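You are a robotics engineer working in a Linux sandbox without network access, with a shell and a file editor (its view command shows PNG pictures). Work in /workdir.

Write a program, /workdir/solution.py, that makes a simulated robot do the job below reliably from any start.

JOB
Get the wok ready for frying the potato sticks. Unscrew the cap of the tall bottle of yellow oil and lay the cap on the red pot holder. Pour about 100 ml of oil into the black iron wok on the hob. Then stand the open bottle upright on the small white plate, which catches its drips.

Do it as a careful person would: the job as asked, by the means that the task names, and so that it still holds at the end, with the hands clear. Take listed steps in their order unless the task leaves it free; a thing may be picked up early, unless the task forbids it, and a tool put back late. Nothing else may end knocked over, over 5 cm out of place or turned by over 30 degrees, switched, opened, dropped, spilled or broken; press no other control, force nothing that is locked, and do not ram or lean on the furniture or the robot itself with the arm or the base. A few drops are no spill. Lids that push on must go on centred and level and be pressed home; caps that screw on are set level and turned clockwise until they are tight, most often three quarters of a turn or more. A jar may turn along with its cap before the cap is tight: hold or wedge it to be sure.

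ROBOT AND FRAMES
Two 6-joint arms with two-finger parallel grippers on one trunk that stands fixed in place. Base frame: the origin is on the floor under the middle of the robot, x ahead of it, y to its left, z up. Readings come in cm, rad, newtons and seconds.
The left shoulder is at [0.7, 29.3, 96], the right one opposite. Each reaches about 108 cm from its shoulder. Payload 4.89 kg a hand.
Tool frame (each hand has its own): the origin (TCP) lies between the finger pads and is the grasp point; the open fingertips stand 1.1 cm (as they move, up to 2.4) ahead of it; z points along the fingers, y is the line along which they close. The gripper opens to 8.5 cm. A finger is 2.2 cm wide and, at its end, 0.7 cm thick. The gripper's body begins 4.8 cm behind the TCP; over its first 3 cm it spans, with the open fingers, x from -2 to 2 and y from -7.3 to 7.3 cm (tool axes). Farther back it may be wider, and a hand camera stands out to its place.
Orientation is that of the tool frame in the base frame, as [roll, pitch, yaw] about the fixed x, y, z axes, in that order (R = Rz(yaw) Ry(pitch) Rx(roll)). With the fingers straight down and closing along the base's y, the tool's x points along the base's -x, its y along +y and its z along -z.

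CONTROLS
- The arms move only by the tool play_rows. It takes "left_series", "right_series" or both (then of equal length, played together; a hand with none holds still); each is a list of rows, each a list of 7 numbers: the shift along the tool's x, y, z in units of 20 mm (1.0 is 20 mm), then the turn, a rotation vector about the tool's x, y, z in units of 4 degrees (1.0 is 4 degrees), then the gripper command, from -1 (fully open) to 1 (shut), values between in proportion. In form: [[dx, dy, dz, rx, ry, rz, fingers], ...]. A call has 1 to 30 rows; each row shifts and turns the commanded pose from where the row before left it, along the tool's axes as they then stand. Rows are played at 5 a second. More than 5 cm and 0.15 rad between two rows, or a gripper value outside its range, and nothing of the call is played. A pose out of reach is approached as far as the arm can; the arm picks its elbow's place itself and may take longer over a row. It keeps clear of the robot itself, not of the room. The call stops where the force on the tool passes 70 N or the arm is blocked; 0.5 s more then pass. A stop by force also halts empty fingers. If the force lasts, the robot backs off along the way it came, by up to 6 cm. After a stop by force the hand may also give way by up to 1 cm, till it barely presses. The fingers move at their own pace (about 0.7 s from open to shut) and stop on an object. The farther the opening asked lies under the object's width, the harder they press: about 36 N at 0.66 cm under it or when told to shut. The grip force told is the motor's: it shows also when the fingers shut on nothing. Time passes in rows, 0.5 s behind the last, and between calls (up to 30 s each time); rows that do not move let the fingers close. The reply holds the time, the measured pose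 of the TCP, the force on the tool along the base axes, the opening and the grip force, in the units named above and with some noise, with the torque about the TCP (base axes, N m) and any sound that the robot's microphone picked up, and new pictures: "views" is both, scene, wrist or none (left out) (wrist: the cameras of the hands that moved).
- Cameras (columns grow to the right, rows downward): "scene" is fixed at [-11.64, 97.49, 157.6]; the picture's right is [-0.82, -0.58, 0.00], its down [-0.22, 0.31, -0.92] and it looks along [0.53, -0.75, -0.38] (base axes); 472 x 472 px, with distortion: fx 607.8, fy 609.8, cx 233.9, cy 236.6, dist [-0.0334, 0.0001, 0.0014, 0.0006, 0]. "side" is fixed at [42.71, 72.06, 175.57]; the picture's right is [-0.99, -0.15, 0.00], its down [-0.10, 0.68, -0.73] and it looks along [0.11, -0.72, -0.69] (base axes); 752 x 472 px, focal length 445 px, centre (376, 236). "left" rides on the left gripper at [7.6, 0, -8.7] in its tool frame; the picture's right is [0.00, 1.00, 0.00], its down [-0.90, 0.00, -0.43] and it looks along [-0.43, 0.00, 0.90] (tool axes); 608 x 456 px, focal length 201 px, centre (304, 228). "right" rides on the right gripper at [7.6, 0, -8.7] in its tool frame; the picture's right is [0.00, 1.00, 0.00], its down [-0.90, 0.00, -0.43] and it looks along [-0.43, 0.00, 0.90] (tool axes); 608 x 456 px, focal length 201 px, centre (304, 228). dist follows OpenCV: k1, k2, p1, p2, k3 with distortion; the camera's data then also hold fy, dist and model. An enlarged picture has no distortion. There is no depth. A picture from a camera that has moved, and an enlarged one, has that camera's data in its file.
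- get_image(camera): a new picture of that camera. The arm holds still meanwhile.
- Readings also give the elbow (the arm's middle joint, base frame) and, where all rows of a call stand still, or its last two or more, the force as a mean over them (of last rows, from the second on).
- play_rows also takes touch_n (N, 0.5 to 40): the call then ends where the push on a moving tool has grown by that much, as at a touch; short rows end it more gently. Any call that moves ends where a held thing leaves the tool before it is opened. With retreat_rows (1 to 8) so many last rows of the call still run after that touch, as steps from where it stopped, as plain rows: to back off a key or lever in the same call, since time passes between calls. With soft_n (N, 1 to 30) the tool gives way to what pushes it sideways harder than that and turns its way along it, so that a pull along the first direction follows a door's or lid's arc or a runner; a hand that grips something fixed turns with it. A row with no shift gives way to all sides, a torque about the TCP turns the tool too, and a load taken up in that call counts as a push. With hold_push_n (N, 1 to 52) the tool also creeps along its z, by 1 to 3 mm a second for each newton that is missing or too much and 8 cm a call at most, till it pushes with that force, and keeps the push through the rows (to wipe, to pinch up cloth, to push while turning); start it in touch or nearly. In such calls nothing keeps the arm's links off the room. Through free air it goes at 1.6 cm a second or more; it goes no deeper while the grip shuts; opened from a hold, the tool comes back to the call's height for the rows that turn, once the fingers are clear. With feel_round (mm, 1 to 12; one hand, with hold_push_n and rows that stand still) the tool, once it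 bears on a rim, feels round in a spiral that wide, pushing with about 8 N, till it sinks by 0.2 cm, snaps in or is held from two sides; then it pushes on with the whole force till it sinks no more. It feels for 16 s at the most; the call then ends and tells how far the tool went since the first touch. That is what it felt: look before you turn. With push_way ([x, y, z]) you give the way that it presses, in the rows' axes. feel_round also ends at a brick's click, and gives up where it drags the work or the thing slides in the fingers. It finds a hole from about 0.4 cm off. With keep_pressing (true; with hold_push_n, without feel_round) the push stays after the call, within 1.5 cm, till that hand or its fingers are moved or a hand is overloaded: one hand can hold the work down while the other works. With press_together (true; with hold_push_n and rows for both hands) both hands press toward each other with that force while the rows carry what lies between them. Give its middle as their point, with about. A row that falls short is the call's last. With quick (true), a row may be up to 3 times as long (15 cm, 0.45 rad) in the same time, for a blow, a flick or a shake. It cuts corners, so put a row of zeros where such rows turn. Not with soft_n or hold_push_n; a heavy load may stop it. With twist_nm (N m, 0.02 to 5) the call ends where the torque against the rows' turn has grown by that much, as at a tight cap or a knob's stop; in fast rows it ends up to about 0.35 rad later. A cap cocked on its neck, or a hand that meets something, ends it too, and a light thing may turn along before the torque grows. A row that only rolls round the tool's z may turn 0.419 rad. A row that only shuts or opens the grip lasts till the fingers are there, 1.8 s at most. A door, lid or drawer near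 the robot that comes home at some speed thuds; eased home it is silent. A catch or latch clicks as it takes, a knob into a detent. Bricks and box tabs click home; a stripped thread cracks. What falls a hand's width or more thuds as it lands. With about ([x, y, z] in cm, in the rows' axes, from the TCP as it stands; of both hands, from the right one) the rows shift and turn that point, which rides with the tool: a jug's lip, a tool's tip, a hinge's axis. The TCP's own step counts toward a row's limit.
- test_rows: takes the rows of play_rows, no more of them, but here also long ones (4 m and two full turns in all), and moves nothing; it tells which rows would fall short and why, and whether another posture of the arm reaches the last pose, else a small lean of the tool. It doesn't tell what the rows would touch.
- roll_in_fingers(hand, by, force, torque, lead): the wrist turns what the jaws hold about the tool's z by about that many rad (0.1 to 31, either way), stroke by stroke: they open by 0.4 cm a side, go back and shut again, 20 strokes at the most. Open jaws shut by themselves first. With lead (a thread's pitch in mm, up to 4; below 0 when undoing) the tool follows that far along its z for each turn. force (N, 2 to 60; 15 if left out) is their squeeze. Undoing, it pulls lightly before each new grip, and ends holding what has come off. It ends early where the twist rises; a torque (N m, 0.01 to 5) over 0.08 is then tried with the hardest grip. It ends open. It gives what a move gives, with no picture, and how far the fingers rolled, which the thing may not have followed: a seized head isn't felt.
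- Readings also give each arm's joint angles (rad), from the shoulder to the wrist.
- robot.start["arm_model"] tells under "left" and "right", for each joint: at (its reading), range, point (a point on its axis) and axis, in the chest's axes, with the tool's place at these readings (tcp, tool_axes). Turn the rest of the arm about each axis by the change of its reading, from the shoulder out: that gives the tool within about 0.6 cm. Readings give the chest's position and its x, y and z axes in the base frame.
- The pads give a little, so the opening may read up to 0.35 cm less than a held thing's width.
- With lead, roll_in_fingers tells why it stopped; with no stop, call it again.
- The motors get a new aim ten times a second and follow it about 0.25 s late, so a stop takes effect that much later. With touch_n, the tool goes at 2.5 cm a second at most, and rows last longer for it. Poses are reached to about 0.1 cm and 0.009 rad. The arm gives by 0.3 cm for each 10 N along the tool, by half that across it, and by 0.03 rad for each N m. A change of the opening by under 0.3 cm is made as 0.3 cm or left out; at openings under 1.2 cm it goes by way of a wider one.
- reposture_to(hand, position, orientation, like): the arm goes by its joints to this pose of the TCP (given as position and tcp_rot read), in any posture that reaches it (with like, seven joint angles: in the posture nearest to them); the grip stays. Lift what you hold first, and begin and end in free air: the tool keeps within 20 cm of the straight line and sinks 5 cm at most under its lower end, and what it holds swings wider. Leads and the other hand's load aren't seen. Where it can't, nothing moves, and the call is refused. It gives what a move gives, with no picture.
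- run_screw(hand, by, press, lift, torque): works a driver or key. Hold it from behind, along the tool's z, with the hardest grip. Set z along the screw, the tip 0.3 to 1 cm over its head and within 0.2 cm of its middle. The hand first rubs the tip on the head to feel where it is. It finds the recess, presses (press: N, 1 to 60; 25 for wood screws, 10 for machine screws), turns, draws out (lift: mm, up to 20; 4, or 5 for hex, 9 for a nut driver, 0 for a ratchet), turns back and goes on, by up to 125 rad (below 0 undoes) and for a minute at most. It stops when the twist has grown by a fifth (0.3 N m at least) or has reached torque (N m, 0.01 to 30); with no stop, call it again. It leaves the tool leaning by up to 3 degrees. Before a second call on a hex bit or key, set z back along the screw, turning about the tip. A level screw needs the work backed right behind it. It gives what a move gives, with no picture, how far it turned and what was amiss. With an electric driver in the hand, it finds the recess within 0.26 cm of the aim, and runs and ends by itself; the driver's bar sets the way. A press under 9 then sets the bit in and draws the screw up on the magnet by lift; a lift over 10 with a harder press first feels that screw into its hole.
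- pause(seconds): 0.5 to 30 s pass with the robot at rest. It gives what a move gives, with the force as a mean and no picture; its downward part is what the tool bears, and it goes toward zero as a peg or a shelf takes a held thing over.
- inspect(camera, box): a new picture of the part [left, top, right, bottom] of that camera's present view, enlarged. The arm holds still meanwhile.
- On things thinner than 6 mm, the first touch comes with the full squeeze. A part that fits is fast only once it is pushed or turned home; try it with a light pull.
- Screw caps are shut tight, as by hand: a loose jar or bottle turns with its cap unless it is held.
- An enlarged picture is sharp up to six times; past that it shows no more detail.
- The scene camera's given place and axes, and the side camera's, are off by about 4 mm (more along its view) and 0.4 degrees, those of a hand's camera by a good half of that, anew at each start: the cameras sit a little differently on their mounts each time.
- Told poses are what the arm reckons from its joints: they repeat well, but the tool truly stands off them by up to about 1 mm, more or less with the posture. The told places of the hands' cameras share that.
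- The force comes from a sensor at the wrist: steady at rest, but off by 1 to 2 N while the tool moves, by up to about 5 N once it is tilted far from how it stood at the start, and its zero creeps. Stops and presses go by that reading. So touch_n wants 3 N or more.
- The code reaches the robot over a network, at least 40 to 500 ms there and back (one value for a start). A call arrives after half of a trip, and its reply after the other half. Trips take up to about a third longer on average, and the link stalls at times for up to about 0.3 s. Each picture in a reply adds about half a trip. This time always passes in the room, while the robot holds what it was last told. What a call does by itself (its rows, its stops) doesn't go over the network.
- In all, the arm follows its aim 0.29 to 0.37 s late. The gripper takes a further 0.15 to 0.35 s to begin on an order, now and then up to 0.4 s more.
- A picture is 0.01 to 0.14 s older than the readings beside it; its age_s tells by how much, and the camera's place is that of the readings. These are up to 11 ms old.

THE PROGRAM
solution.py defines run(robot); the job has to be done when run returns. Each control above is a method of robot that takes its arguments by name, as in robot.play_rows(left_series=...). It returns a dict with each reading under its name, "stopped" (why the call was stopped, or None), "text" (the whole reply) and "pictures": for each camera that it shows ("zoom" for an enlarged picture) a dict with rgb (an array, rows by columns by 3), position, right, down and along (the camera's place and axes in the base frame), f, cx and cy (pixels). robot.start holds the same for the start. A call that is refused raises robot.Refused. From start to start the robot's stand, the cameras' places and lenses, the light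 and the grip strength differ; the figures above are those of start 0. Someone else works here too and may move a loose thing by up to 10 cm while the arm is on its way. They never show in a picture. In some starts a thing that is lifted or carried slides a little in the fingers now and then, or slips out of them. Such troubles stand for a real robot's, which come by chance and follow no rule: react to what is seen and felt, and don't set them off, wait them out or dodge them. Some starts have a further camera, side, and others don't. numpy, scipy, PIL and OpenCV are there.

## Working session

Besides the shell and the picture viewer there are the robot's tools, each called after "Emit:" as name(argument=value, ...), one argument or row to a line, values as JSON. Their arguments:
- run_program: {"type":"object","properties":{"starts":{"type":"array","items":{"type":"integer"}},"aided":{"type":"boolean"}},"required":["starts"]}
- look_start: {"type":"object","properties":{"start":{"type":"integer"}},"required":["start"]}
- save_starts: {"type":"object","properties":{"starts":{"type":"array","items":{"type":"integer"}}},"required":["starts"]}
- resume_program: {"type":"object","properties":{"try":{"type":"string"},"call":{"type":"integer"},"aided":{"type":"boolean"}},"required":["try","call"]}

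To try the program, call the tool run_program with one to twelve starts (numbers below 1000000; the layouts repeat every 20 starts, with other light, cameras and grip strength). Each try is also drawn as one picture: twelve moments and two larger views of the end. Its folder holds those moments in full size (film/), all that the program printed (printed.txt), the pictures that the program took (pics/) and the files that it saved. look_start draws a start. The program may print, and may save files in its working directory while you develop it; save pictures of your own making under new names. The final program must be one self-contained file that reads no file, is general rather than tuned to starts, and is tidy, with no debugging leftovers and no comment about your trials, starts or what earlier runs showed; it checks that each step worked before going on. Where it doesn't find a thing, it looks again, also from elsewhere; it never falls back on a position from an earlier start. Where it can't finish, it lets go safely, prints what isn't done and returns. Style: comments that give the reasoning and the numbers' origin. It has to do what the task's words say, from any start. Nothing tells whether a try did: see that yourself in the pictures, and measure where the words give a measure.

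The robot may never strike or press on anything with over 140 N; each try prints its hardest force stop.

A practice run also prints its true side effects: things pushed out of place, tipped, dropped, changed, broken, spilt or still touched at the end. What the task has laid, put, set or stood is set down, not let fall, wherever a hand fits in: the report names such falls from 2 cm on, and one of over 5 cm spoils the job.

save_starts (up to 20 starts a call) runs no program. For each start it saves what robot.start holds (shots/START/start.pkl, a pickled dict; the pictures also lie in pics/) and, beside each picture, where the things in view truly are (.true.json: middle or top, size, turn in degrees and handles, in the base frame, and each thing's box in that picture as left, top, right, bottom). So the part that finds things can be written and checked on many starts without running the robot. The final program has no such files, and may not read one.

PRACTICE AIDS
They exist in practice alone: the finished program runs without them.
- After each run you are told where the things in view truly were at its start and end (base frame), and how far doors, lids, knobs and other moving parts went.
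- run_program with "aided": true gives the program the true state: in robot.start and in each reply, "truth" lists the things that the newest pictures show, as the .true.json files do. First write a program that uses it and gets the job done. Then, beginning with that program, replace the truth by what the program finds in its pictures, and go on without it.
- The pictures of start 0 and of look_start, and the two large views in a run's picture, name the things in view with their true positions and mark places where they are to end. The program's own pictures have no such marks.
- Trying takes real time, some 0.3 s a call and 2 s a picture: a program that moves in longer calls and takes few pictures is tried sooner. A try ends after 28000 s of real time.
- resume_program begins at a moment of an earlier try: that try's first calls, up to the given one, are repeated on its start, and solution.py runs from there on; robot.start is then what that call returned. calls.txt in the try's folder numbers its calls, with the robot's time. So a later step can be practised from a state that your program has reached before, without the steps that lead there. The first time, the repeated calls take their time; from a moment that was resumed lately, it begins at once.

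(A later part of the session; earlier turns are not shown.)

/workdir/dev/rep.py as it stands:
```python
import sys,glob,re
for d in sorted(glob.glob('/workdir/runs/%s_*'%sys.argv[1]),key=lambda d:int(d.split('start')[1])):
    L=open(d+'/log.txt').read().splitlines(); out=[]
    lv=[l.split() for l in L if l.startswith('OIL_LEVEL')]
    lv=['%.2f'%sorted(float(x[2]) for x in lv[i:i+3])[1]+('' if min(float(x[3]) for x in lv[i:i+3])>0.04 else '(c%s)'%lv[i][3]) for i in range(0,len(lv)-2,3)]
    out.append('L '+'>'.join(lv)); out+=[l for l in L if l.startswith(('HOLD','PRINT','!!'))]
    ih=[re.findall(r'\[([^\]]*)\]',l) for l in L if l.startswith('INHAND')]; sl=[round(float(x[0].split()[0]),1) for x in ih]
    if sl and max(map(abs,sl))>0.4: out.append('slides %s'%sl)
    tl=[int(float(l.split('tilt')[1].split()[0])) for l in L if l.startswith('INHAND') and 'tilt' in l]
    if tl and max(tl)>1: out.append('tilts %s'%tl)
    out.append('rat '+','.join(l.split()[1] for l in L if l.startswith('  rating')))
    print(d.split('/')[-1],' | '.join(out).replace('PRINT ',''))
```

Emit:
run_program(
  starts=[13,14,15,16,17,18,19,8],
  aided=true,
)

```text
start 13: the program ran to its end; ended at 380 s after 240 calls; force stops 0; side effects: none; picture: runs/013_start13/film.png
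truly, at the start (base frame, cm): sunflower oil bottle middle [65.0, 7.0, 103.6], turned -90.0 degrees; iron wok middle [84.0, -23.5, 100.0], turned 38.0 degrees; side plate middle [61.0, 27.0, 91.0], turned -90.0 degrees; lid middle [65.0, 7.0, 116.7], turned -90.0 degrees; pot holder middle [56.0, -20.0, 90.6], turned 0.0 degrees
truly, at the end (base frame, cm): sunflower oil bottle middle [60.8, 27.0, 104.3], turned -76.0 degrees; iron wok middle [84.0, -23.5, 100.0], turned 38.0 degrees; side plate middle [61.0, 27.0, 91.0], turned -90.0 degrees; lid middle [55.3, -21.1, 91.9], turned 85.0 degrees; pot holder middle [56.0, -20.0, 90.6], turned 0.0 degrees; potato stick middle [79.0, 17.5, 93.3], turned 58.0 degrees; potato stick middle [81.1, 14.5, 92.9], turned -3.0 degrees; potato stick middle [80.6, 12.7, 92.2], turned -17.0 degrees; potato stick middle [81.9, 16.7, 92.3], turned -23.0 degrees; potato stick middle [81.9, 15.8, 92.0], turned -21.0 degrees
truly, parts that move: top drawer slides from 0 (shut) to 475 (open) mm: 0 at the start, 0 to 0 on the way, 0 at the end; right lid clamp turns from 0 (shut) to 115 (open) degrees: -0 at the start, -0 to -0 on the way, -0 at the end; front lid clamp turns from 0 (shut) to 115 (open) degrees: -0 at the start, -0 to -0 on the way, -0 at the end
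While standing the bottle on the plate: the bottle is not seen to stand on the plate.
While standing the bottle on the plate: the bottle is not seen to stand on the plate.
While standing the bottle on the plate: the bottle is not seen to stand on the plate.
While standing the bottle on the plate: the bottle is not seen to stand on the plate.
Not done: standing the bottle on the plate.

start 14: the program ran to its end; ended at 336 s after 221 calls; force stops 0; side effects: none; picture: runs/013_start14/film.png
truly, at the start (base frame, cm): sunflower oil bottle middle [65.0, 7.0, 103.6], turned -90.0 degrees; iron wok middle [84.0, -23.5, 100.0], turned 38.0 degrees; side plate middle [61.0, 27.0, 91.0], turned -90.0 degrees; lid middle [65.0, 7.0, 116.7], turned -90.0 degrees; pot holder middle [56.0, -20.0, 90.6], turned 0.0 degrees
truly, at the end (base frame, cm): sunflower oil bottle middle [60.7, 26.2, 104.3], turned -72.0 degrees; iron wok middle [84.0, -23.5, 100.0], turned 38.0 degrees; side plate middle [61.0, 27.0, 91.0], turned -90.0 degrees; lid middle [55.1, -21.4, 91.9], turned 109.0 degrees; pot holder middle [56.0, -20.3, 90.6], turned 0.0 degrees; potato stick middle [79.0, 17.5, 93.3], turned 58.0 degrees; potato stick middle [81.1, 14.5, 92.9], turned -3.0 degrees; potato stick middle [80.6, 12.7, 92.2], turned -17.0 degrees
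truly, parts that move: top drawer slides from 0 (shut) to 475 (open) mm: 0 at the start, 0 to 0 on the way, 0 at the end; right lid clamp turns from 0 (shut) to 115 (open) degrees: -0 at the start, -0 to -0 on the way, -0 at the end; front lid clamp turns from 0 (shut) to 115 (open) degrees: -0 at the start, -0 to -0 on the way, -0 at the end
While laying the cap on the pot holder: stopped in row 13 (right hand): the held thing left the tool; the commanded pose is now the measured one.
While standing the bottle on the plate: the bottle is not seen to stand on the plate.
While standing the bottle on the plate: the bottle is not seen to stand on the plate.
While standing the bottle on the plate: the bottle is not seen to stand on the plate.
While standing the bottle on the plate: the bottle is not seen to stand on the plate.
Not done: standing the bottle on the plate.

start 15: the program ran to its end; ended at 312 s after 210 calls; force stops 0; side effects: none; picture: runs/013_start15/film.png
truly, at the start (base frame, cm): sunflower oil bottle middle [65.0, 7.0, 103.6], turned -90.0 degrees; iron wok middle [84.0, -23.5, 100.0], turned 38.0 degrees; side plate middle [61.0, 27.0, 91.0], turned -90.0 degrees; lid middle [65.0, 7.0, 116.7], turned -90.0 degrees
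truly, at the end (base frame, cm): sunflower oil bottle middle [60.4, 26.7, 104.3], turned -75.0 degrees; iron wok middle [84.0, -23.5, 100.0], turned 38.0 degrees; side plate middle [61.0, 27.0, 91.0], turned -90.0 degrees; lid middle [55.6, -21.3, 91.9], turned 90.0 degrees; pot holder middle [56.0, -20.0, 90.6], turned 0.0 degrees; potato stick middle [79.0, 17.5, 93.3], turned 58.0 degrees; potato stick middle [81.1, 14.5, 92.9], turned -3.0 degrees; potato stick middle [80.6, 12.7, 92.2], turned -17.0 degrees; potato stick middle [81.9, 16.7, 92.3], turned -23.0 degrees; potato stick middle [81.9, 15.8, 92.0], turned -20.0 degrees
truly, parts that move: top drawer slides from 0 (shut) to 475 (open) mm: 0 at the start, 0 to 0 on the way, 0 at the end; right lid clamp turns from 0 (shut) to 115 (open) degrees: -0 at the start, -0 to -0 on the way, -0 at the end
While standing the bottle on the plate: the bottle is not seen to stand on the plate.
While standing the bottle on the plate: the bottle is not seen to stand on the plate.
While standing the bottle on the plate: the bottle is not seen to stand on the plate.
While standing the bottle on the plate: the bottle is not seen to stand on the plate.
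Not done: standing the bottle on the plate.

start 16: the program ran to its end; ended at 174 s after 103 calls; force stops 0; side effects: none; picture: runs/013_start16/film.png
truly, at the start (base frame, cm): sunflower oil bottle middle [65.0, 7.0, 103.6], turned -90.0 degrees; iron wok middle [84.0, -23.5, 100.0], turned 38.0 degrees; side plate middle [61.0, 27.0, 91.0], turned -90.0 degrees; lid middle [65.0, 7.0, 116.7], turned -90.0 degrees
truly, at the end (base frame, cm): sunflower oil bottle middle [61.7, 27.9, 104.3], turned -68.0 degrees; iron wok middle [84.0, -23.5, 100.0], turned 38.0 degrees; side plate middle [61.0, 27.0, 91.0], turned -90.0 degrees; lid middle [56.4, -21.2, 91.9], turned 101.0 degrees; pot holder middle [56.0, -20.0, 90.6], turned 0.0 degrees; potato stick middle [79.0, 17.5, 93.3], turned 58.0 degrees; potato stick middle [81.1, 14.5, 92.9], turned -2.0 degrees; potato stick middle [80.6, 12.7, 92.2], turned -17.0 degrees; potato stick middle [81.9, 16.7, 92.3], turned -23.0 degrees; potato stick middle [81.9, 15.8, 92.0], turned -21.0 degrees; scalloped glass bowl middle [82.0, 15.5, 92.6], turned -90.0 degrees; potato stick middle [82.6, 18.2, 92.0], turned -22.0 degrees; potato stick middle [81.3, 13.6, 91.9], turned -15.0 degrees; potato stick middle [81.7, 11.5, 92.5], turned -5.0 degrees; potato stick middle [82.5, 14.5, 92.1], turned -19.0 degrees
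truly, parts that move: top drawer slides from 0 (shut) to 475 (open) mm: 0 at the start, 0 to 0 on the way, 0 at the end; right lid clamp turns from 0 (shut) to 115 (open) degrees: -0 at the start, -0 to -0 on the way, -0 at the end; front lid clamp turns from 0 (shut) to 115 (open) degrees: -0 at the start, -0 to -0 on the way, -0 at the end
Done: about 100 ml poured.

start 17: the program ran to its end; ended at 364 s after 263 calls; force stops 0; side effects: none; picture: runs/013_start17/film.png
truly, at the start (base frame, cm): sunflower oil bottle middle [65.0, 7.0, 103.6], turned -90.0 degrees; iron wok middle [84.0, -23.5, 100.0], turned 38.0 degrees; side plate middle [61.0, 27.0, 91.0], turned -90.0 degrees; lid middle [65.0, 7.0, 116.7], turned -90.0 degrees
truly, at the end (base frame, cm): sunflower oil bottle middle [60.4, 26.3, 104.3], turned -72.0 degrees; iron wok middle [84.0, -23.5, 100.0], turned 38.0 degrees; side plate middle [61.0, 27.0, 91.0], turned -90.0 degrees; lid middle [55.1, -21.1, 91.9], turned 91.0 degrees; pot holder middle [56.0, -20.0, 90.6], turned 0.0 degrees; potato stick middle [79.0, 17.5, 93.3], turned 58.0 degrees; potato stick middle [78.6, 13.0, 91.2], turned -55.0 degrees; potato stick middle [81.1, 14.5, 92.9], turned -3.0 degrees; potato stick middle [80.6, 12.7, 92.2], turned -17.0 degrees; potato stick middle [81.9, 16.7, 92.3], turned -23.0 degrees; potato stick middle [81.9, 15.8, 92.0], turned -21.0 degrees; potato stick middle [81.3, 13.6, 91.9], turned -15.0 degrees
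truly, parts that move: top drawer slides from 0 (shut) to 475 (open) mm: 0 at the start, 0 to 0 on the way, 0 at the end; right lid clamp turns from 0 (shut) to 115 (open) degrees: -0 at the start, -0 to -0 on the way, -0 at the end
While standing the bottle on the plate: the bottle is not seen to stand on the plate.
While standing the bottle on the plate: the bottle is not seen to stand on the plate.
While standing the bottle on the plate: the bottle is not seen to stand on the plate.
While standing the bottle on the plate: the bottle is not seen to stand on the plate.
Not done: standing the bottle on the plate.

start 18: the program ran to its end; ended at 165 s after 90 calls; force stops 0; side effects: none; picture: runs/013_start18/film.png
truly, at the start (base frame, cm): sunflower oil bottle middle [65.0, 7.0, 103.6], turned -90.0 degrees; iron wok middle [84.0, -23.5, 100.0], turned 38.0 degrees; side plate middle [61.0, 27.0, 91.0], turned -90.0 degrees; lid middle [65.0, 7.0, 116.7], turned -90.0 degrees
truly, at the end (base frame, cm): sunflower oil bottle middle [60.7, 27.3, 104.3], turned -74.0 degrees; iron wok middle [84.0, -23.5, 100.0], turned 38.0 degrees; side plate middle [61.0, 27.0, 91.0], turned -90.0 degrees; lid middle [55.9, -21.1, 91.9], turned 90.0 degrees; pot holder middle [56.1, -20.0, 90.6], turned 0.0 degrees; potato stick middle [79.0, 17.5, 93.3], turned 58.0 degrees; potato stick middle [81.1, 14.5, 92.9], turned -2.0 degrees; potato stick middle [80.6, 12.7, 92.2], turned -17.0 degrees; potato stick middle [81.9, 16.7, 92.3], turned -23.0 degrees; potato stick middle [81.9, 15.8, 92.0], turned -20.0 degrees; potato stick middle [81.3, 13.7, 91.9], turned -15.0 degrees; scalloped glass bowl middle [82.0, 15.5, 92.6], turned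 -90.0 degrees
truly, parts that move: top drawer slides from 0 (shut) to 475 (open) mm: 0 at the start, 0 to 0 on the way, 0 at the end; right lid clamp turns from 0 (shut) to 115 (open) degrees: -0 at the start, -0 to -0 on the way, -0 at the end
Done: about 104 ml poured.

start 19: the program ran to its end; ended at 344 s after 196 calls; force stops 0; side effects: none; picture: runs/013_start19/film.png
truly, at the start (base frame, cm): sunflower oil bottle middle [65.0, 7.0, 103.6], turned -90.0 degrees; iron wok middle [84.0, -23.5, 100.0], turned 38.0 degrees; side plate middle [61.0, 27.0, 91.0], turned -90.0 degrees; lid middle [65.0, 7.0, 116.7], turned -90.0 degrees
truly, at the end (base frame, cm): sunflower oil bottle middle [60.9, 27.3, 104.3], turned -73.0 degrees; iron wok middle [84.0, -23.5, 100.0], turned 38.0 degrees; side plate middle [61.0, 27.0, 91.0], turned -90.0 degrees; lid middle [55.5, -21.2, 91.9], turned 91.0 degrees; pot holder middle [56.0, -20.0, 90.6], turned 0.0 degrees; potato stick middle [79.0, 17.5, 93.3], turned 58.0 degrees; potato stick middle [81.1, 14.5, 92.9], turned -3.0 degrees; potato stick middle [80.6, 12.7, 92.2], turned -17.0 degrees; potato stick middle [81.9, 16.7, 92.3], turned -23.0 degrees; potato stick middle [81.9, 15.8, 92.0], turned -21.0 degrees
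truly, parts that move: top drawer slides from 0 (shut) to 475 (open) mm: 0 at the start, 0 to 0 on the way, 0 at the end; right lid clamp turns from 0 (shut) to 115 (open) degrees: -0 at the start, -0 to -0 on the way, -0 at the end
While standing the bottle on the plate: the bottle is not seen to stand on the plate.
While standing the bottle on the plate: the bottle is not seen to stand on the plate.
While standing the bottle on the plate: the bottle is not seen to stand on the plate.
While standing the bottle on the plate: the bottle is not seen to stand on the plate.
Not done: standing the bottle on the plate.

start 8: the program ran to its end; ended at 197 s after 123 calls; force stops 0; side effects: none; picture: runs/013_start8/film.png
truly, at the start (base frame, cm): sunflower oil bottle middle [65.0, 7.0, 103.6], turned -90.0 degrees; iron wok middle [84.0, -23.5, 100.0], turned 38.0 degrees; side plate middle [61.0, 27.0, 91.0], turned -90.0 degrees; lid middle [65.0, 7.0, 116.7], turned -90.0 degrees; pot holder middle [56.0, -20.0, 90.6], turned 0.0 degrees
truly, at the end (base frame, cm): sunflower oil bottle middle [60.9, 27.7, 104.3], turned -76.0 degrees; iron wok middle [84.0, -23.5, 100.0], turned 38.0 degrees; side plate middle [61.0, 27.0, 91.0], turned -90.0 degrees; lid middle [55.5, -21.1, 91.9], turned 79.0 degrees; pot holder middle [56.0, -20.1, 90.6], turned 0.0 degrees; potato stick middle [79.0, 17.5, 93.3], turned 58.0 degrees; potato stick middle [81.1, 14.5, 92.9], turned -2.0 degrees; potato stick middle [80.6, 12.7, 92.2], turned -17.0 degrees; potato stick middle [81.9, 16.7, 92.3], turned -23.0 degrees
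truly, parts that move: top drawer slides from 0 (shut) to 475 (open) mm: 0 at the start, 0 to 0 on the way, 0 at the end; right lid clamp turns from 0 (shut) to 115 (open) degrees: -0 at the start, -0 to -0 on the way, -0 at the end; front lid clamp turns from 0 (shut) to 115 (open) degrees: -0 at the start, -0 to -0 on the way, -0 at the end
Done: about 95 ml poured.
```

```bash
cd /workdir; ls; ls dev runs; wc -l dev/p_*.py; cat dev/build.sh; python3 dev/rep.py 013
```

```text
__pycache__
dev
pics
runs
shots
solution.py
start0
dev:
build.sh
cat.py
e1.py
e2.py
e3.py
e4.py
e5.py
e6.py
flow.py
geo.py
kin.py
lib0.py
list.py
m1.png
m2.png
m3.png
mont.py
p_arm.py
p_const.py
p_head.py
p_job.py
p_see.py
pics.py
quiet.py
rep.py
snaps.py
sum0.sh
t1.py
t10.py
t2.py
t3.py
t4.py
t5.py
t6.py
t7.py
t8.py
t9.py
v.png
wrap.py
x1.py
x2.py

runs:
002_start0
003_start0
004_start0
005_start0
006_start0
007_start0
008_start1
008_start2
008_start3
008_start4
009_start10
009_start11
009_start12
009_start5
009_start6
009_start7
009_start8
009_start9
010_start0
011_start0
012_start11
012_start3
012_start6
012_start8
013_start13
013_start14
013_start15
013_start16
013_start17
013_start18
013_start19
013_start8
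  117 dev/p_arm.py
   38 dev/p_const.py
   26 dev/p_head.py
  454 dev/p_job.py
  360 dev/p_see.py
  995 total
#!/bin/bash
# usage: build.sh [extra files]
cd /workdir/dev; cat p_head.py p_const.py p_see.py p_arm.py p_job.py "$@" > ../solution.py; python3 -m py_compile ../solution.py && wc -l ../solution.py
013_start8 L 9.22>7.42>7.34 | HOLD 91.49 7.3 7.4 | HOLD 90.69 6.6 5.3 | Done: about 95 ml poured. | slides [-0.1, -0.1, -0.1, -0.1, -0.1, -0.8, -1.3, -1.2, -1.8, -1.7, 0.1, 0.1, -0.0, -0.1, -0.1, -0.9, -0.9, -1.0] | rat 0.74,0.93,0.89,0.89,0.9,0.97,0.74,0.35
013_start13 L 10.84>9.04>8.86 | HOLD 89.48 9.4 10.0 | HOLD 89.08 3.5 3.8 | While standing the bottle on the plate: the bottle is not seen to stand on the plate. | While standing the bottle on the plate: the bottle is not seen to stand on the plate. | While standing the bottle on the plate: the bottle is not seen to stand on the plate. | While standing the bottle on the plate: the bottle is not seen to stand on the plate. | Not done: standing the bottle on the plate. | slides [-0.0, -0.6, -0.6, -0.7, -0.8, -1.1, -1.1, -1.9, -2.6, -2.6, -2.6, 0.2, 0.0, -0.0, -0.6, -1.1, -2.0, -2.0, 0.0, -0.0, -0.0, -0.0, 0.0, -0.1, -1.4, -1.3, 0.1, -0.1, -0.1, -0.1, -0.1, -0.1, -0.1, -0.2, -0.1, -0.1, -0.1] | tilts [0, 0, 0, 0, 0, 1, 1, 1, 2, 1, 1, 0, 0, 0, 0, 1, 1, 1, 0, 1, 0, 0, 0, 0, 0, 0, 0, 0, 0, 0, 0, 1, 0, 0, 0, 0, 0] | rat 0.67,0.55,0.92,0.91,0.93,0.88,0.69,0.23,0.87,0.68,0.3,0.9,0.7,0.25,0.86,0.64,0.34
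013_start14 L 10.34>8.46 | While laying the cap on the pot holder: stopped in row 13 (right hand): the held thing left the tool; the commanded pose is now the measured one. | HOLD 90.29 7.0 6.8 | While standing the bottle on the plate: the bottle is not seen to stand on the plate. | While standing the bottle on the plate: the bottle is not seen to stand on the plate. | While standing the bottle on the plate: the bottle is not seen to stand on the plate. | While standing the bottle on the plate: the bottle is not seen to stand on the plate. | Not done: standing the bottle on the plate. | slides [-0.1, -0.1, -0.1, -0.1, -0.1, -0.1, -0.1, -0.1, -0.1, -0.1, -0.1, -1.4, -1.4, 0.2, 0.1, 0.0, 0.0, -0.0, 0.0, -0.0, -0.9, -3.6, -3.8, -3.9, -0.6, -0.6, -0.6, -0.7, -0.6] | rat 0.68,0.66,0.86,0.88,0.97,0.71,0.26,0.89,0.73,0.22,0.98,0.75,0.29,0.97,0.7,0.23
013_start15 L 9.18>7.42>7.28(c0.034) | HOLD 91.78 5.6 5.4 | HOLD 90.92 4.5 4.3 | While standing the bottle on the plate: the bottle is not seen to stand on the plate. | While standing the bottle on the plate: the bottle is not seen to stand on the plate. | While standing the bottle on the plate: the bottle is not seen to stand on the plate. | While standing the bottle on the plate: the bottle is not seen to stand on the plate. | Not done: standing the bottle on the plate. | slides [-0.6, -0.7, -0.7, -0.7, -0.7, -0.7, -0.7, -0.7, -0.7, -0.7, -0.7, -0.0, -0.0, -0.0, -0.1, -0.1, -0.1, -0.1, -0.1, -0.1, -0.1, -0.1, -0.1, -0.1, -0.1, -0.1] | rat 0.65,0.94,0.8,0.86,0.82,1.0,0.77,0.32,0.99,0.8,0.28,0.98,0.79,0.23,1.0,0.77,0.35
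013_start16 L 11.68>9.92>9.70 | HOLD 88.8 7.0 6.5 | HOLD 88.11 4.9 4.3 | Done: about 100 ml poured. | rat 0.69,0.85,0.88,0.89,0.9,0.95,0.72,0.4
013_start17 L 10.40>8.76>8.68>8.60>8.44 | HOLD 90.11 7.9 7.5 | HOLD 89.31 13.5 12.9 | HOLD 89.14 21.5 21.5 | HOLD 89.71 2.2 2.1 | While standing the bottle on the plate: the bottle is not seen to stand on the plate. | While standing the bottle on the plate: the bottle is not seen to stand on the plate. | While standing the bottle on the plate: the bottle is not seen to stand on the plate. | While standing the bottle on the plate: the bottle is not seen to stand on the plate. | Not done: standing the bottle on the plate. | rat 0.62,0.89,0.82,0.81,0.86,0.83,0.85,0.96,0.78,0.22,0.99,0.79,0.3,1.0,0.75,0.27,0.94,0.78,0.21
013_start18 L 10.90>8.84 | HOLD 89.43 9.3 9.3 | Done: about 104 ml poured. | rat 0.71,0.99,0.89,0.89,0.99,0.75,0.35
013_start19 L 11.34>9.30 | HOLD 89.08 7.8 8.0 | While standing the bottle on the plate: the bottle is not seen to stand on the plate. | While standing the bottle on the plate: the bottle is not seen to stand on the plate. | While standing the bottle on the plate: the bottle is not seen to stand on the plate. | While standing the bottle on the plate: the bottle is not seen to stand on the plate. | Not done: standing the bottle on the plate. | rat 0.67,0.87,0.89,0.88,0.96,0.74,0.35,0.95,0.75,0.3,0.99,0.75,0.35,0.96,0.78,0.35
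```

```bash
cd /workdir; cat dev/p_head.py dev/p_const.py dev/p_see.py
```

```text
"""Open the oil bottle, pour 100 ml into the wok and stand the bottle on the plate.

The left hand holds the bottle across its flat sides from first to last. The right hand
unscrews the cap from above, lays it on the pot holder and otherwise serves as a second eye.
Lengths are in cm, angles in degrees and places in the base frame, unless said otherwise.
"""
import itertools

import cv2
import numpy as np
from scipy import ndimage
from scipy.spatial.transform import Rotation

# Sizes of the things, measured in enlarged pictures. Heights count from each thing's foot.
BOTTLE_HALF = 4.04        # half the width across the flats
BOTTLE_SQUARENESS = 3.05  # the section is a superellipse with this exponent
LABEL_LOW, LABEL_TOP = 5.6, 13.55
MOUTH_HEIGHT = 27.3
CAP_HEIGHT = 26.7         # the middle of the cap while it is screwed on
CAP_RADIUS, CAP_TALL = 1.85, 1.8
HOLDER_THICK = 1.2
PLATE_RADIUS, PLATE_RIM, PLATE_WELL = 8.9, 1.9, 0.7
WOK_RADIUS = 11.4         # inside the rolled rim
WOK_RIM, WOK_HANDLES = 13.5, 15.2   # above the counter, as the wok stands on the hob

UP = np.array([0.0, 0.0, 1.0])
WORK_MIDDLE, WORK_HALF = np.array([70.0, 0.0]), 55.0   # the square that the arms can reach

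# What counts as seen: each bound lies at half or less of what the thing itself scores.
GREEN, RED = 0.08, 0.2
LABEL_SEEN, HELD_SEEN, OIL_SEEN = 0.02, 0.035, 0.03
PLATE_SEEN, WOK_SEEN = 0.35, 0.45

# Places to look from, as (ahead, to either side, height, yaw). All are above the bottle's top.
LOOKOUTS = [(42, 20, 128, 0), (50, 30, 132, 0), (42, 20, 128, 35), (42, 20, 128, -35)]
ASIDE = np.array([45.0, -48.0, 125.0])   # the right hand keeps clear of the pouring arm here
# With the wrist turned over like this, the left camera rides on top of the level hand.
WRIST_OVER = [0.6, -0.2, 0.0, 1.75, -0.7, -2.1, 0.0]
# From the arm model: where the right hand can stand upright over the cap with its elbow bent.
RIGHT_REACH_FROM, RIGHT_REACH = np.array([6.0, -42.0]), 70.5

OPEN, SHUT = -1.0, 1.0
# The bottle is held on its label, near its centre of mass when it lies level. From there
# the hand's camera looks over the label's edge down onto the oil.
GRIP_HEIGHT = 11.5
GAUGE_BOX = [174, 150, 434, 375]   # the part of that camera's view that shows label and oil
BOTTLE_GRIPS = (7.0, 8.1)          # the opening on the flats, less what pads and bottle give
CAP_GRIPS = (3.3, 3.9)
SLIDE_LIMIT = 1.2                  # beyond this the fingers cover the label's edge
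# At the cap's width the fingertips reach 2.2 ahead of the TCP. With the TCP this far over
# the cap's middle they end 0.5 above its skirt, clear of the ring that stays on the neck.
CAP_GRIP_ABOVE = 1.8

DOSE, DOSE_SLACK = 100.0, 8.0   # ml
NEWTON_PER_ML = 0.009           # oil weighs 0.92 g a ml
ML_PER_CM = 50.5                # from the bottle's weight at different levels
# The bottle's pouring law, from levels before and after pours. Lying level it keeps what
# stands KEPT_LEVEL high upright, and ML_PER_DEGREE less for each degree beyond that.
KEPT_LEVEL, ML_PER_DEGREE = 7.3, 45.4
# An excess of v ml over what it keeps runs out at v * v / SLUGGISHNESS ml a second, for as
# long as the tilt is held and for FLOW_IN_MOTION s more, while it tips and comes back.
SLUGGISHNESS, FLOW_IN_MOTION = 940.0, 1.5
POUR_SECONDS = 12.0             # slow enough that half a second is about 1 ml at the end
RING = 48   # points on a circle that is looked for


# ------------------------------------------------------------------------------ seeing

class View:
    """One picture with its camera, and colour measures that do not depend on the light."""

    def __init__(self, picture, fingers_from=None):
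        self.camera = picture
        self.position = np.array(picture["position"], float)
        self.axes = np.array([picture[k] for k in ("right", "down", "along")], float)
        self.focal = np.array([picture["f"], picture.get("fy", picture["f"])])
        self.centre = np.array([picture["cx"], picture["cy"]]) - 0.5   # counted in array indices
        rgb = picture["rgb"].astype(np.float32)
        self.size = np.array(rgb.shape[1::-1])
        self.fingers_from = fingers_from or self.size[1]
        # Most of the kitchen is grey or white, so the median tint is the camera's cast.
        grey = rgb.mean(axis=2)
        lit = (grey > 60) & (rgb.max(axis=2) < 250)
        if lit.any():
            rgb /= np.median(rgb[lit] / grey[lit, None], axis=0)
        r, g, b = cv2.split(rgb)
        total = r + g + b + 30   # the 30 keeps the grain of dark pixels from counting as colour
        self.maps = {
            "yellow": (np.minimum(r, g) - b) / total,
            "amber": (r - g - 0.3 * (g - b)) / total,   # the label's yellow comes to zero
            "green": (g - np.maximum(r, b)) / total,
            "red": (r - np.maximum(g, b)) / total,
            "light": np.log((grey + 10) / (np.percentile(grey, 80) + 10)).astype(np.float32),
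        }

    def project(self, points):
        local = (np.asarray(points, float) - self.position) @ self.axes.T
        xy = local[..., :2] / np.maximum(local[..., 2:], 1e-3)
        if "dist" in self.camera:   # only k1 amounts to a pixel; the bound stops it folding over
            r2 = np.minimum((xy ** 2).sum(axis=-1, keepdims=True), 2.0)
            xy = xy * (1 + self.camera["dist"][0] * r2)
        return self.centre + self.focal * xy

    def ray(self, pixel):
        xy = (np.asarray(pixel, float) - self.centre) / self.focal
        if "dist" in self.camera:
            xy = xy / (1 + self.camera["dist"][0] * (xy @ xy))
        return unit(np.append(xy, 1.0) @ self.axes)

    def on_plane(self, pixel, z):
        ray = self.ray(pixel)
        return self.position + ray * (z - self.position[2]) / ray[2]

    def box_round(self, point, half):
        """The part of the picture that shows half cm to every side of a point."""
        pixels = half * self.focal[0] / ((point - self.position) @ self.axes[2])
        corners = np.clip(self.project(point) + [[-pixels], [pixels]], 0, self.size)
        return [int(c) for c in corners.ravel()]

    def sample(self, name, points, clear_of_fingers=False):
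        """A colour measure at these places in the room; NaN where they are out of view."""
        uv = self.project(points)
        values = ndimage.map_coordinates(self.maps[name], [uv[..., 1], uv[..., 0]],
                                         order=1, cval=np.nan)
        if clear_of_fingers:
            values[uv[..., 1] > self.fingers_from] = np.nan
        return values

    def blobs(self, name, threshold, least=8):
        """(middle pixel, area) of each patch of that colour, the largest first."""
        mask = (cv2.GaussianBlur(self.maps[name], (0, 0), 0.8) > threshold).astype(np.uint8)
        _, _, stats, middles = cv2.connectedComponentsWithStats(mask)
        found = [(m, s[cv2.CC_STAT_AREA]) for m, s in zip(middles[1:], stats[1:])]
        return sorted((b for b in found if b[1] >= least), key=lambda b: -b[1])


def unit(vector):
    return vector / np.linalg.norm(vector)


def apart(a, b):
    """The distance between two places as seen from above."""
    return float(np.hypot(a[0] - b[0], a[1] - b[1]))


def climb(score, start, steps, halvings=5):
    """Pattern search for the maximum of score, which rates many parameter rows at once."""
    best, steps = np.array(start, float), np.array(steps, float)
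    moves = np.array(list(itertools.product(*[(0, -1, 1) if s else (0,) for s in steps])))
    for _ in range(halvings):
        for _ in range(25):
            tried = best + moves * steps
            values = score(tried)
            best = tried[values.argmax()]
            if values.argmax() == 0:
                break
        steps /= 2
    return best, float(values.max())


def grid(middle, half, step):
    """Points [x, y] of a square grid, as an array of rows by columns by 2."""
    line = np.arange(-half, half + step / 2, step)
    return np.stack(np.meshgrid(line, line, indexing="ij"), axis=-1) + np.asarray(middle)[:2]


def circles(middles, radius, z):
    """Points on a level circle round each of the middles."""
    angle = np.linspace(0, 2 * np.pi, RING, endpoint=False)
    xy = middles[..., None, :2] + radius * np.stack([np.cos(angle), np.sin(angle)], axis=-1)
    return np.concatenate([xy, np.full_like(xy[..., :1], z)], axis=-1)


def bottle_outline(poses, half=BOTTLE_HALF, count=72):
    """The bottle's section at its foot for each pose [x, y, z, yaw], with outward normals."""
    angle = np.linspace(0, 2 * np.pi, count, endpoint=False)
    way = np.cos(angle) + 1j * np.sin(angle)
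    n = BOTTLE_SQUARENESS
    edge = half * way / (abs(way.real) ** n + abs(way.imag) ** n) ** (1 / n)
    normal = np.sign(way.real) * abs(way.real) ** (n - 1) \
        + 1j * np.sign(way.imag) * abs(way.imag) ** (n - 1)
    turn = np.exp(1j * np.radians(poses[:, 3:]))
    edge, normal = edge * turn, normal / abs(normal) * turn
    flat = np.zeros(edge.shape)
    return (poses[:, None, :3] + np.stack([edge.real, edge.imag, flat], axis=-1),
            np.stack([normal.real, normal.imag, flat], axis=-1))


def edge_contrast(view, name, edge, outward, pixels):
    """How much a colour drops across each point of an edge curve, going outward.

    The step is taken square to the curve as it appears in the picture, so that the
    parts of the curve that are seen end-on count as much as the others.
    """
    uv = view.project(edge)
    along = np.gradient(uv, axis=-2)
    across = along[..., ::-1] * [1, -1] / (np.linalg.norm(along, axis=-1, keepdims=True) + 1e-9)
    side = np.sign(((view.project(edge + 0.05 * outward) - uv) * across).sum(-1, keepdims=True))
    inside, outside = (
        ndimage.map_coordinates(view.maps[name], [p[..., 1], p[..., 0]], order=1, cval=np.nan)
        for p in (uv - side * across * pixels, uv + side * across * pixels))
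    return np.nan_to_num(inside - outside)


def label_score(views, poses, reach, held=False):
    """Yellow contrast along the label's outline, taken reach cm to either side of it.

    The top edge shows all round, through the clear plastic. The lower edge and the two
    flanks are left out for a bottle in the hand, where the fingers hide them.
    """
    foot, normal = bottle_outline(poses)
    total = 0.0
    for view in views:
        distance = np.linalg.norm(poses[:, :3].mean(axis=0) + LABEL_TOP * UP - view.position)
        pixels = max(1.0, reach * view.focal[0] / distance)
        parts = [edge_contrast(view, "yellow", foot + LABEL_TOP * UP, UP, pixels)]
        if not held:
            sight = view.position - foot
            facing = (normal * sight).sum(axis=-1) > 0
            parts.append(facing * edge_contrast(view, "yellow", foot + LABEL_LOW * UP, -UP, pixels))
            ahead = poses[:, None, :2] - view.position[:2]
            bearing = np.angle((sight[..., 0] + 1j * sight[..., 1])
                               / -(ahead[..., 0] + 1j * ahead[..., 1]))
            heights = np.linspace(LABEL_LOW + 0.5, LABEL_TOP - 0.5, 24)[:, None] * UP
            for flank in (bearing.argmin(axis=1), bearing.argmax(axis=1)):
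                pick = np.arange(len(poses)), flank, None
                parts.append(edge_contrast(view, "yellow", foot[pick] + heights, normal[pick], pixels))
        total = total + np.concatenate(parts, axis=1).mean(axis=1)
    return total / len(views)


def fit_bottle(views, pose, free_yaw=False):
    """Refine a standing bottle's pose [x, y, z of the foot, yaw]; also gives the score."""
    starts = [[*pose[:3], yaw] for yaw in ((-30, 0, 30) if free_yaw else pose[3:])]
    fits = [climb(lambda p: label_score(views, p, 0.6), start, [0.8, 0.8, 0.6, 10 * free_yaw], 2)
            for start in starts]
    pose, score = max(fits, key=lambda fit: fit[1])
    pose, _ = climb(lambda p: label_score(views, p, 0.15), pose, [0.2, 0.2, 0.2, 4 * free_yaw])
    pose[3] = (pose[3] + 45) % 90 - 45   # any pair of flats will do
    return pose, score


def crossing(view_a, pixel_a, view_b, pixel_b):
    """The point nearest to two lines of sight, and by how much they miss each other."""
    a, b = view_a.ray(pixel_a), view_b.ray(pixel_b)
    (s, t), *_ = np.linalg.lstsq(np.stack([a, -b], axis=1), view_b.position - view_a.position,
                                 rcond=None)
    p, q = view_a.position + s * a, view_b.position + t * b
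    return (p + q) / 2, np.linalg.norm(p - q) if min(s, t) > 5 else np.inf


def blob_radius(view, area, point):
    """The radius of a ball at that point that would cover so many pixels."""
    offset = point - view.position
    depth = offset @ view.axes[2]
    return np.sqrt(area / np.pi * abs(depth) / np.linalg.norm(offset)) * abs(depth) / view.focal[0]


def find_caps(views):
    """Places where two views agree on a green thing as large as the cap."""
    seen = [(view, view.blobs("green", GREEN)[:12]) for view in views]
    caps = []
    for (view_a, blobs_a), (view_b, blobs_b) in itertools.combinations(seen, 2):
        for (pixel_a, area_a), (pixel_b, area_b) in itertools.product(blobs_a, blobs_b):
            point, miss = crossing(view_a, pixel_a, view_b, pixel_b)
            if miss > 1.8:
                continue
            radii = blob_radius(view_a, area_a, point), blob_radius(view_b, area_b, point)
            if 1.0 < min(radii) and max(radii) < 2.7 \
                    and all(np.linalg.norm(point - c) > 2 for c in caps):
                caps.append(point)
    return caps


def find_cap(view, z, near, within):
    """The place of a green thing of the cap's size whose middle is at height z, or None."""
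    for pixel, area in view.blobs("green", GREEN):
        point = view.on_plane(pixel, z)
        if apart(point, near) < within and 1.4 < blob_radius(view, area, point) < 2.7:
            return point
    return None


def find_capped_bottle(views):
    """The pose of the bottle that has the yellow label under a green cap, or None."""
    fits = [fit_bottle(views[:2], [*(cap - CAP_HEIGHT * UP), 0.0]) for cap in find_caps(views)]
    pose, score = max(fits, key=lambda fit: fit[1], default=(None, 0))
    return pose if score > LABEL_SEEN else None


def find_bottle_near(views, pose, half):
    """The pose of the bottle, capped or not, standing within half cm of a former pose."""
    xy = grid(pose, half, 0.8).reshape(-1, 2)
    poses = np.column_stack([xy, np.tile(pose[2:], (len(xy), 1))])
    rough = poses[label_score(views, poses, 0.8).argmax()]
    pose, score = fit_bottle(views, rough)
    return pose if score > LABEL_SEEN else None


def find_holder(views, counter):
    """The middle of the largest circle that fits on the red pot holder, or None."""
    z, step = counter + HOLDER_THICK, 0.4
    xy = grid(WORK_MIDDLE, WORK_HALF, step)
    points = np.concatenate([xy, np.full_like(xy[..., :1], z)], axis=-1)
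    red = np.any([view.sample("red", points) > RED for view in views], axis=0)
    room = ndimage.distance_transform_edt(ndimage.binary_fill_holes(red)) * step
    if room.max() < 5:   # the holder is 18 cm square; no other red thing is a third of that
        return None
    middle = np.unravel_index(room.argmax(), room.shape)
    patches, _ = ndimage.label(room > room.max() - step)
    return points[patches == patches[middle]].mean(axis=0)


def search_disc(score, near, half):
    """The best place [x, y] for score, from the peaks on a 1 cm grid, with its rating."""
    xy = grid(near, half, 1.0)
    rough = score(xy.reshape(-1, 2)).reshape(xy.shape[:2])
    peaks = rough == ndimage.maximum_filter(rough, 5)
    starts = xy[peaks][np.argsort(-rough[peaks])[:6]]
    return max((climb(score, start, [0.5, 0.5], 3) for start in starts), key=lambda fit: fit[1])


def find_plate(views, counter, near=WORK_MIDDLE, half=WORK_HALF):
    """The middle of the plate's well, or None.

    White on a near-white counter, the plate shows by the shadow under its rim: a ring of
    its radius that is brighter inside than outside, round an evenly bright disc.
    """
    def light(xy, radius):   # views by places by points of the ring
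        ring = circles(xy, radius, counter + PLATE_RIM)
        return np.array([view.sample("light", ring, True) for view in views])

    def rim(xy, reach):
        return light(xy, PLATE_RADIUS - reach) - light(xy, PLATE_RADIUS + reach)

    def score(xy):
        inside = np.nan_to_num([light(xy, r) for r in (5.0, 6.5, 7.8)], nan=-9)
        usual = np.percentile(inside, 70, axis=(0, 3), keepdims=True)
        even = (abs(inside - usual) < 0.12).all(axis=0) & (usual[0] > -0.15)
        step = rim(xy, 0.6) - 0.035   # bare counter shades off by that much between things
        in_view = np.isfinite(step).sum(axis=(0, 2))
        return np.nansum(even * np.tanh(step / 0.05), axis=(0, 2)) / np.maximum(in_view, RING)

    xy, rating = search_disc(score, near, half)
    xy, _ = climb(lambda p: np.nansum(np.tanh(rim(p, 0.3) / 0.3), axis=(0, 2)), xy, [0.3, 0.3], 3)
    return np.append(xy, counter + PLATE_WELL) if rating > PLATE_SEEN else None


def find_wok(view, counter, near=WORK_MIDDLE, half=WORK_HALF):
    """The middle of the wok's rim, or None.

    The hob is dark as well, but streaked by its grates. The wok is a smooth dark disc that
    ends sharply, best seen from low down, where its rim stands against the white wall.
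    """
    def light(xy, radius):
        return view.sample("light", circles(xy, radius, counter + WOK_RIM), True)

    def score(xy):
        inside = np.array([light(xy, r) for r in (4.0, 5.5, 7.0, 8.5, 10.0)])
        dark = np.clip((-0.45 - inside) / 0.5, 0, 1).mean(axis=0)
        streaked = np.clip(abs(np.diff(inside, axis=0)) / 0.5, 0, 1).mean(axis=0)
        edge = np.tanh((light(xy, WOK_RADIUS + 0.8) - light(xy, WOK_RADIUS - 0.8)) / 0.3)
        return np.nan_to_num(dark * (edge + 0.3) - streaked).mean(axis=1)

    xy, rating = search_disc(score, near, half)
    return np.append(xy, counter + WOK_RIM) if rating > WOK_SEEN else None


def camera_side_error(view):
    """How far a hand's camera truly sits to the right of its told place.

    The fingers are mirror images of each other about the tool's middle plane, so the
    column about which their edges mirror tells where that plane is. Rows 265 to 305 show
    the open fingertips, some 10.5 cm deep.
    """
    edges = cv2.Sobel(cv2.GaussianBlur(view.maps["light"], (0, 0), 1.0), cv2.CV_32F, 1, 0)
    edges = np.tanh(edges[265:305] / 0.5)
    shifts, reach = np.arange(-14, 14.1, 0.25), np.arange(65, 125)
    rows = np.arange(len(edges))[:, None] + 0 * reach

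    def side(column):
        return ndimage.map_coordinates(edges, [rows, column + 0 * rows], order=1)

    match = [-(side(view.centre[0] + s + reach) * side(view.centre[0] + s - reach)).sum()
             for s in shifts]
    return -shifts[np.argmax(match)] * 10.5 / view.focal[0]


def fit_held_bottle(view, expected):
    """The pose of the upright bottle in the hand, from its label's top edge, and the score.

    Between the jaws it can have slid up or down, and a little along the fingers. Once the
    near edge has slid out of view the two look alike, so the second has a small price.
    """
    way = np.array([np.cos(np.radians(expected[3])), np.sin(np.radians(expected[3])), 0, 0])

    def score(reach):
        return lambda poses: (label_score([view], poses, reach, held=True)
                              - 0.015 * abs((poses - expected) @ way))

    slid = np.array([expected + ahead * way + [0, 0, up, 0]
                     for ahead in np.arange(-1.5, 2.5, 0.3) for up in np.arange(-5, 1.6, 0.2)])
    pose = slid[score(0.25)(slid).argmax()]
    pose, rating = climb(score(0.2), pose, [0.2, 0.2, 0.2, 0], 2)
    pose, _ = climb(score(0.08), pose, [0.1, 0.1, 0.1, 2], 4)
    return pose, rating


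def oil_level(view, pose):
    """The oil's height over the bottle's foot and the contrast of its edge.

    Looking down through the clear shoulder, the camera sees the amber surface end at the
    far wall. The mean along that wall gets over the patches where the window mirrors in it.
    """
    wall, normal = (a[0] for a in bottle_outline(pose[None], BOTTLE_HALF - 0.15, 240))
    away = unit((pose[:3] - view.position) * [1, 1, 0])
    wall = wall[normal @ away > 0.8]
    heights = np.arange(5.5, 18.0, 0.02)   # lower down, the near side of the label hides it
    amber = np.nan_to_num(view.sample("amber", wall + heights[:, None, None] * UP)).mean(axis=1)
    # Broad smoothing picks the oil's edge from among the ribs' glints; fine smoothing places it.
    broad = -ndimage.gaussian_filter1d(amber, 15, order=1) * 15 * np.sqrt(2 * np.pi)
    fine = -ndimage.gaussian_filter1d(amber, 6, order=1)
    close = abs(heights - heights[broad.argmax()]) < 0.3
    return float(heights[close][fine[close].argmax()]), float(broad.max())
```

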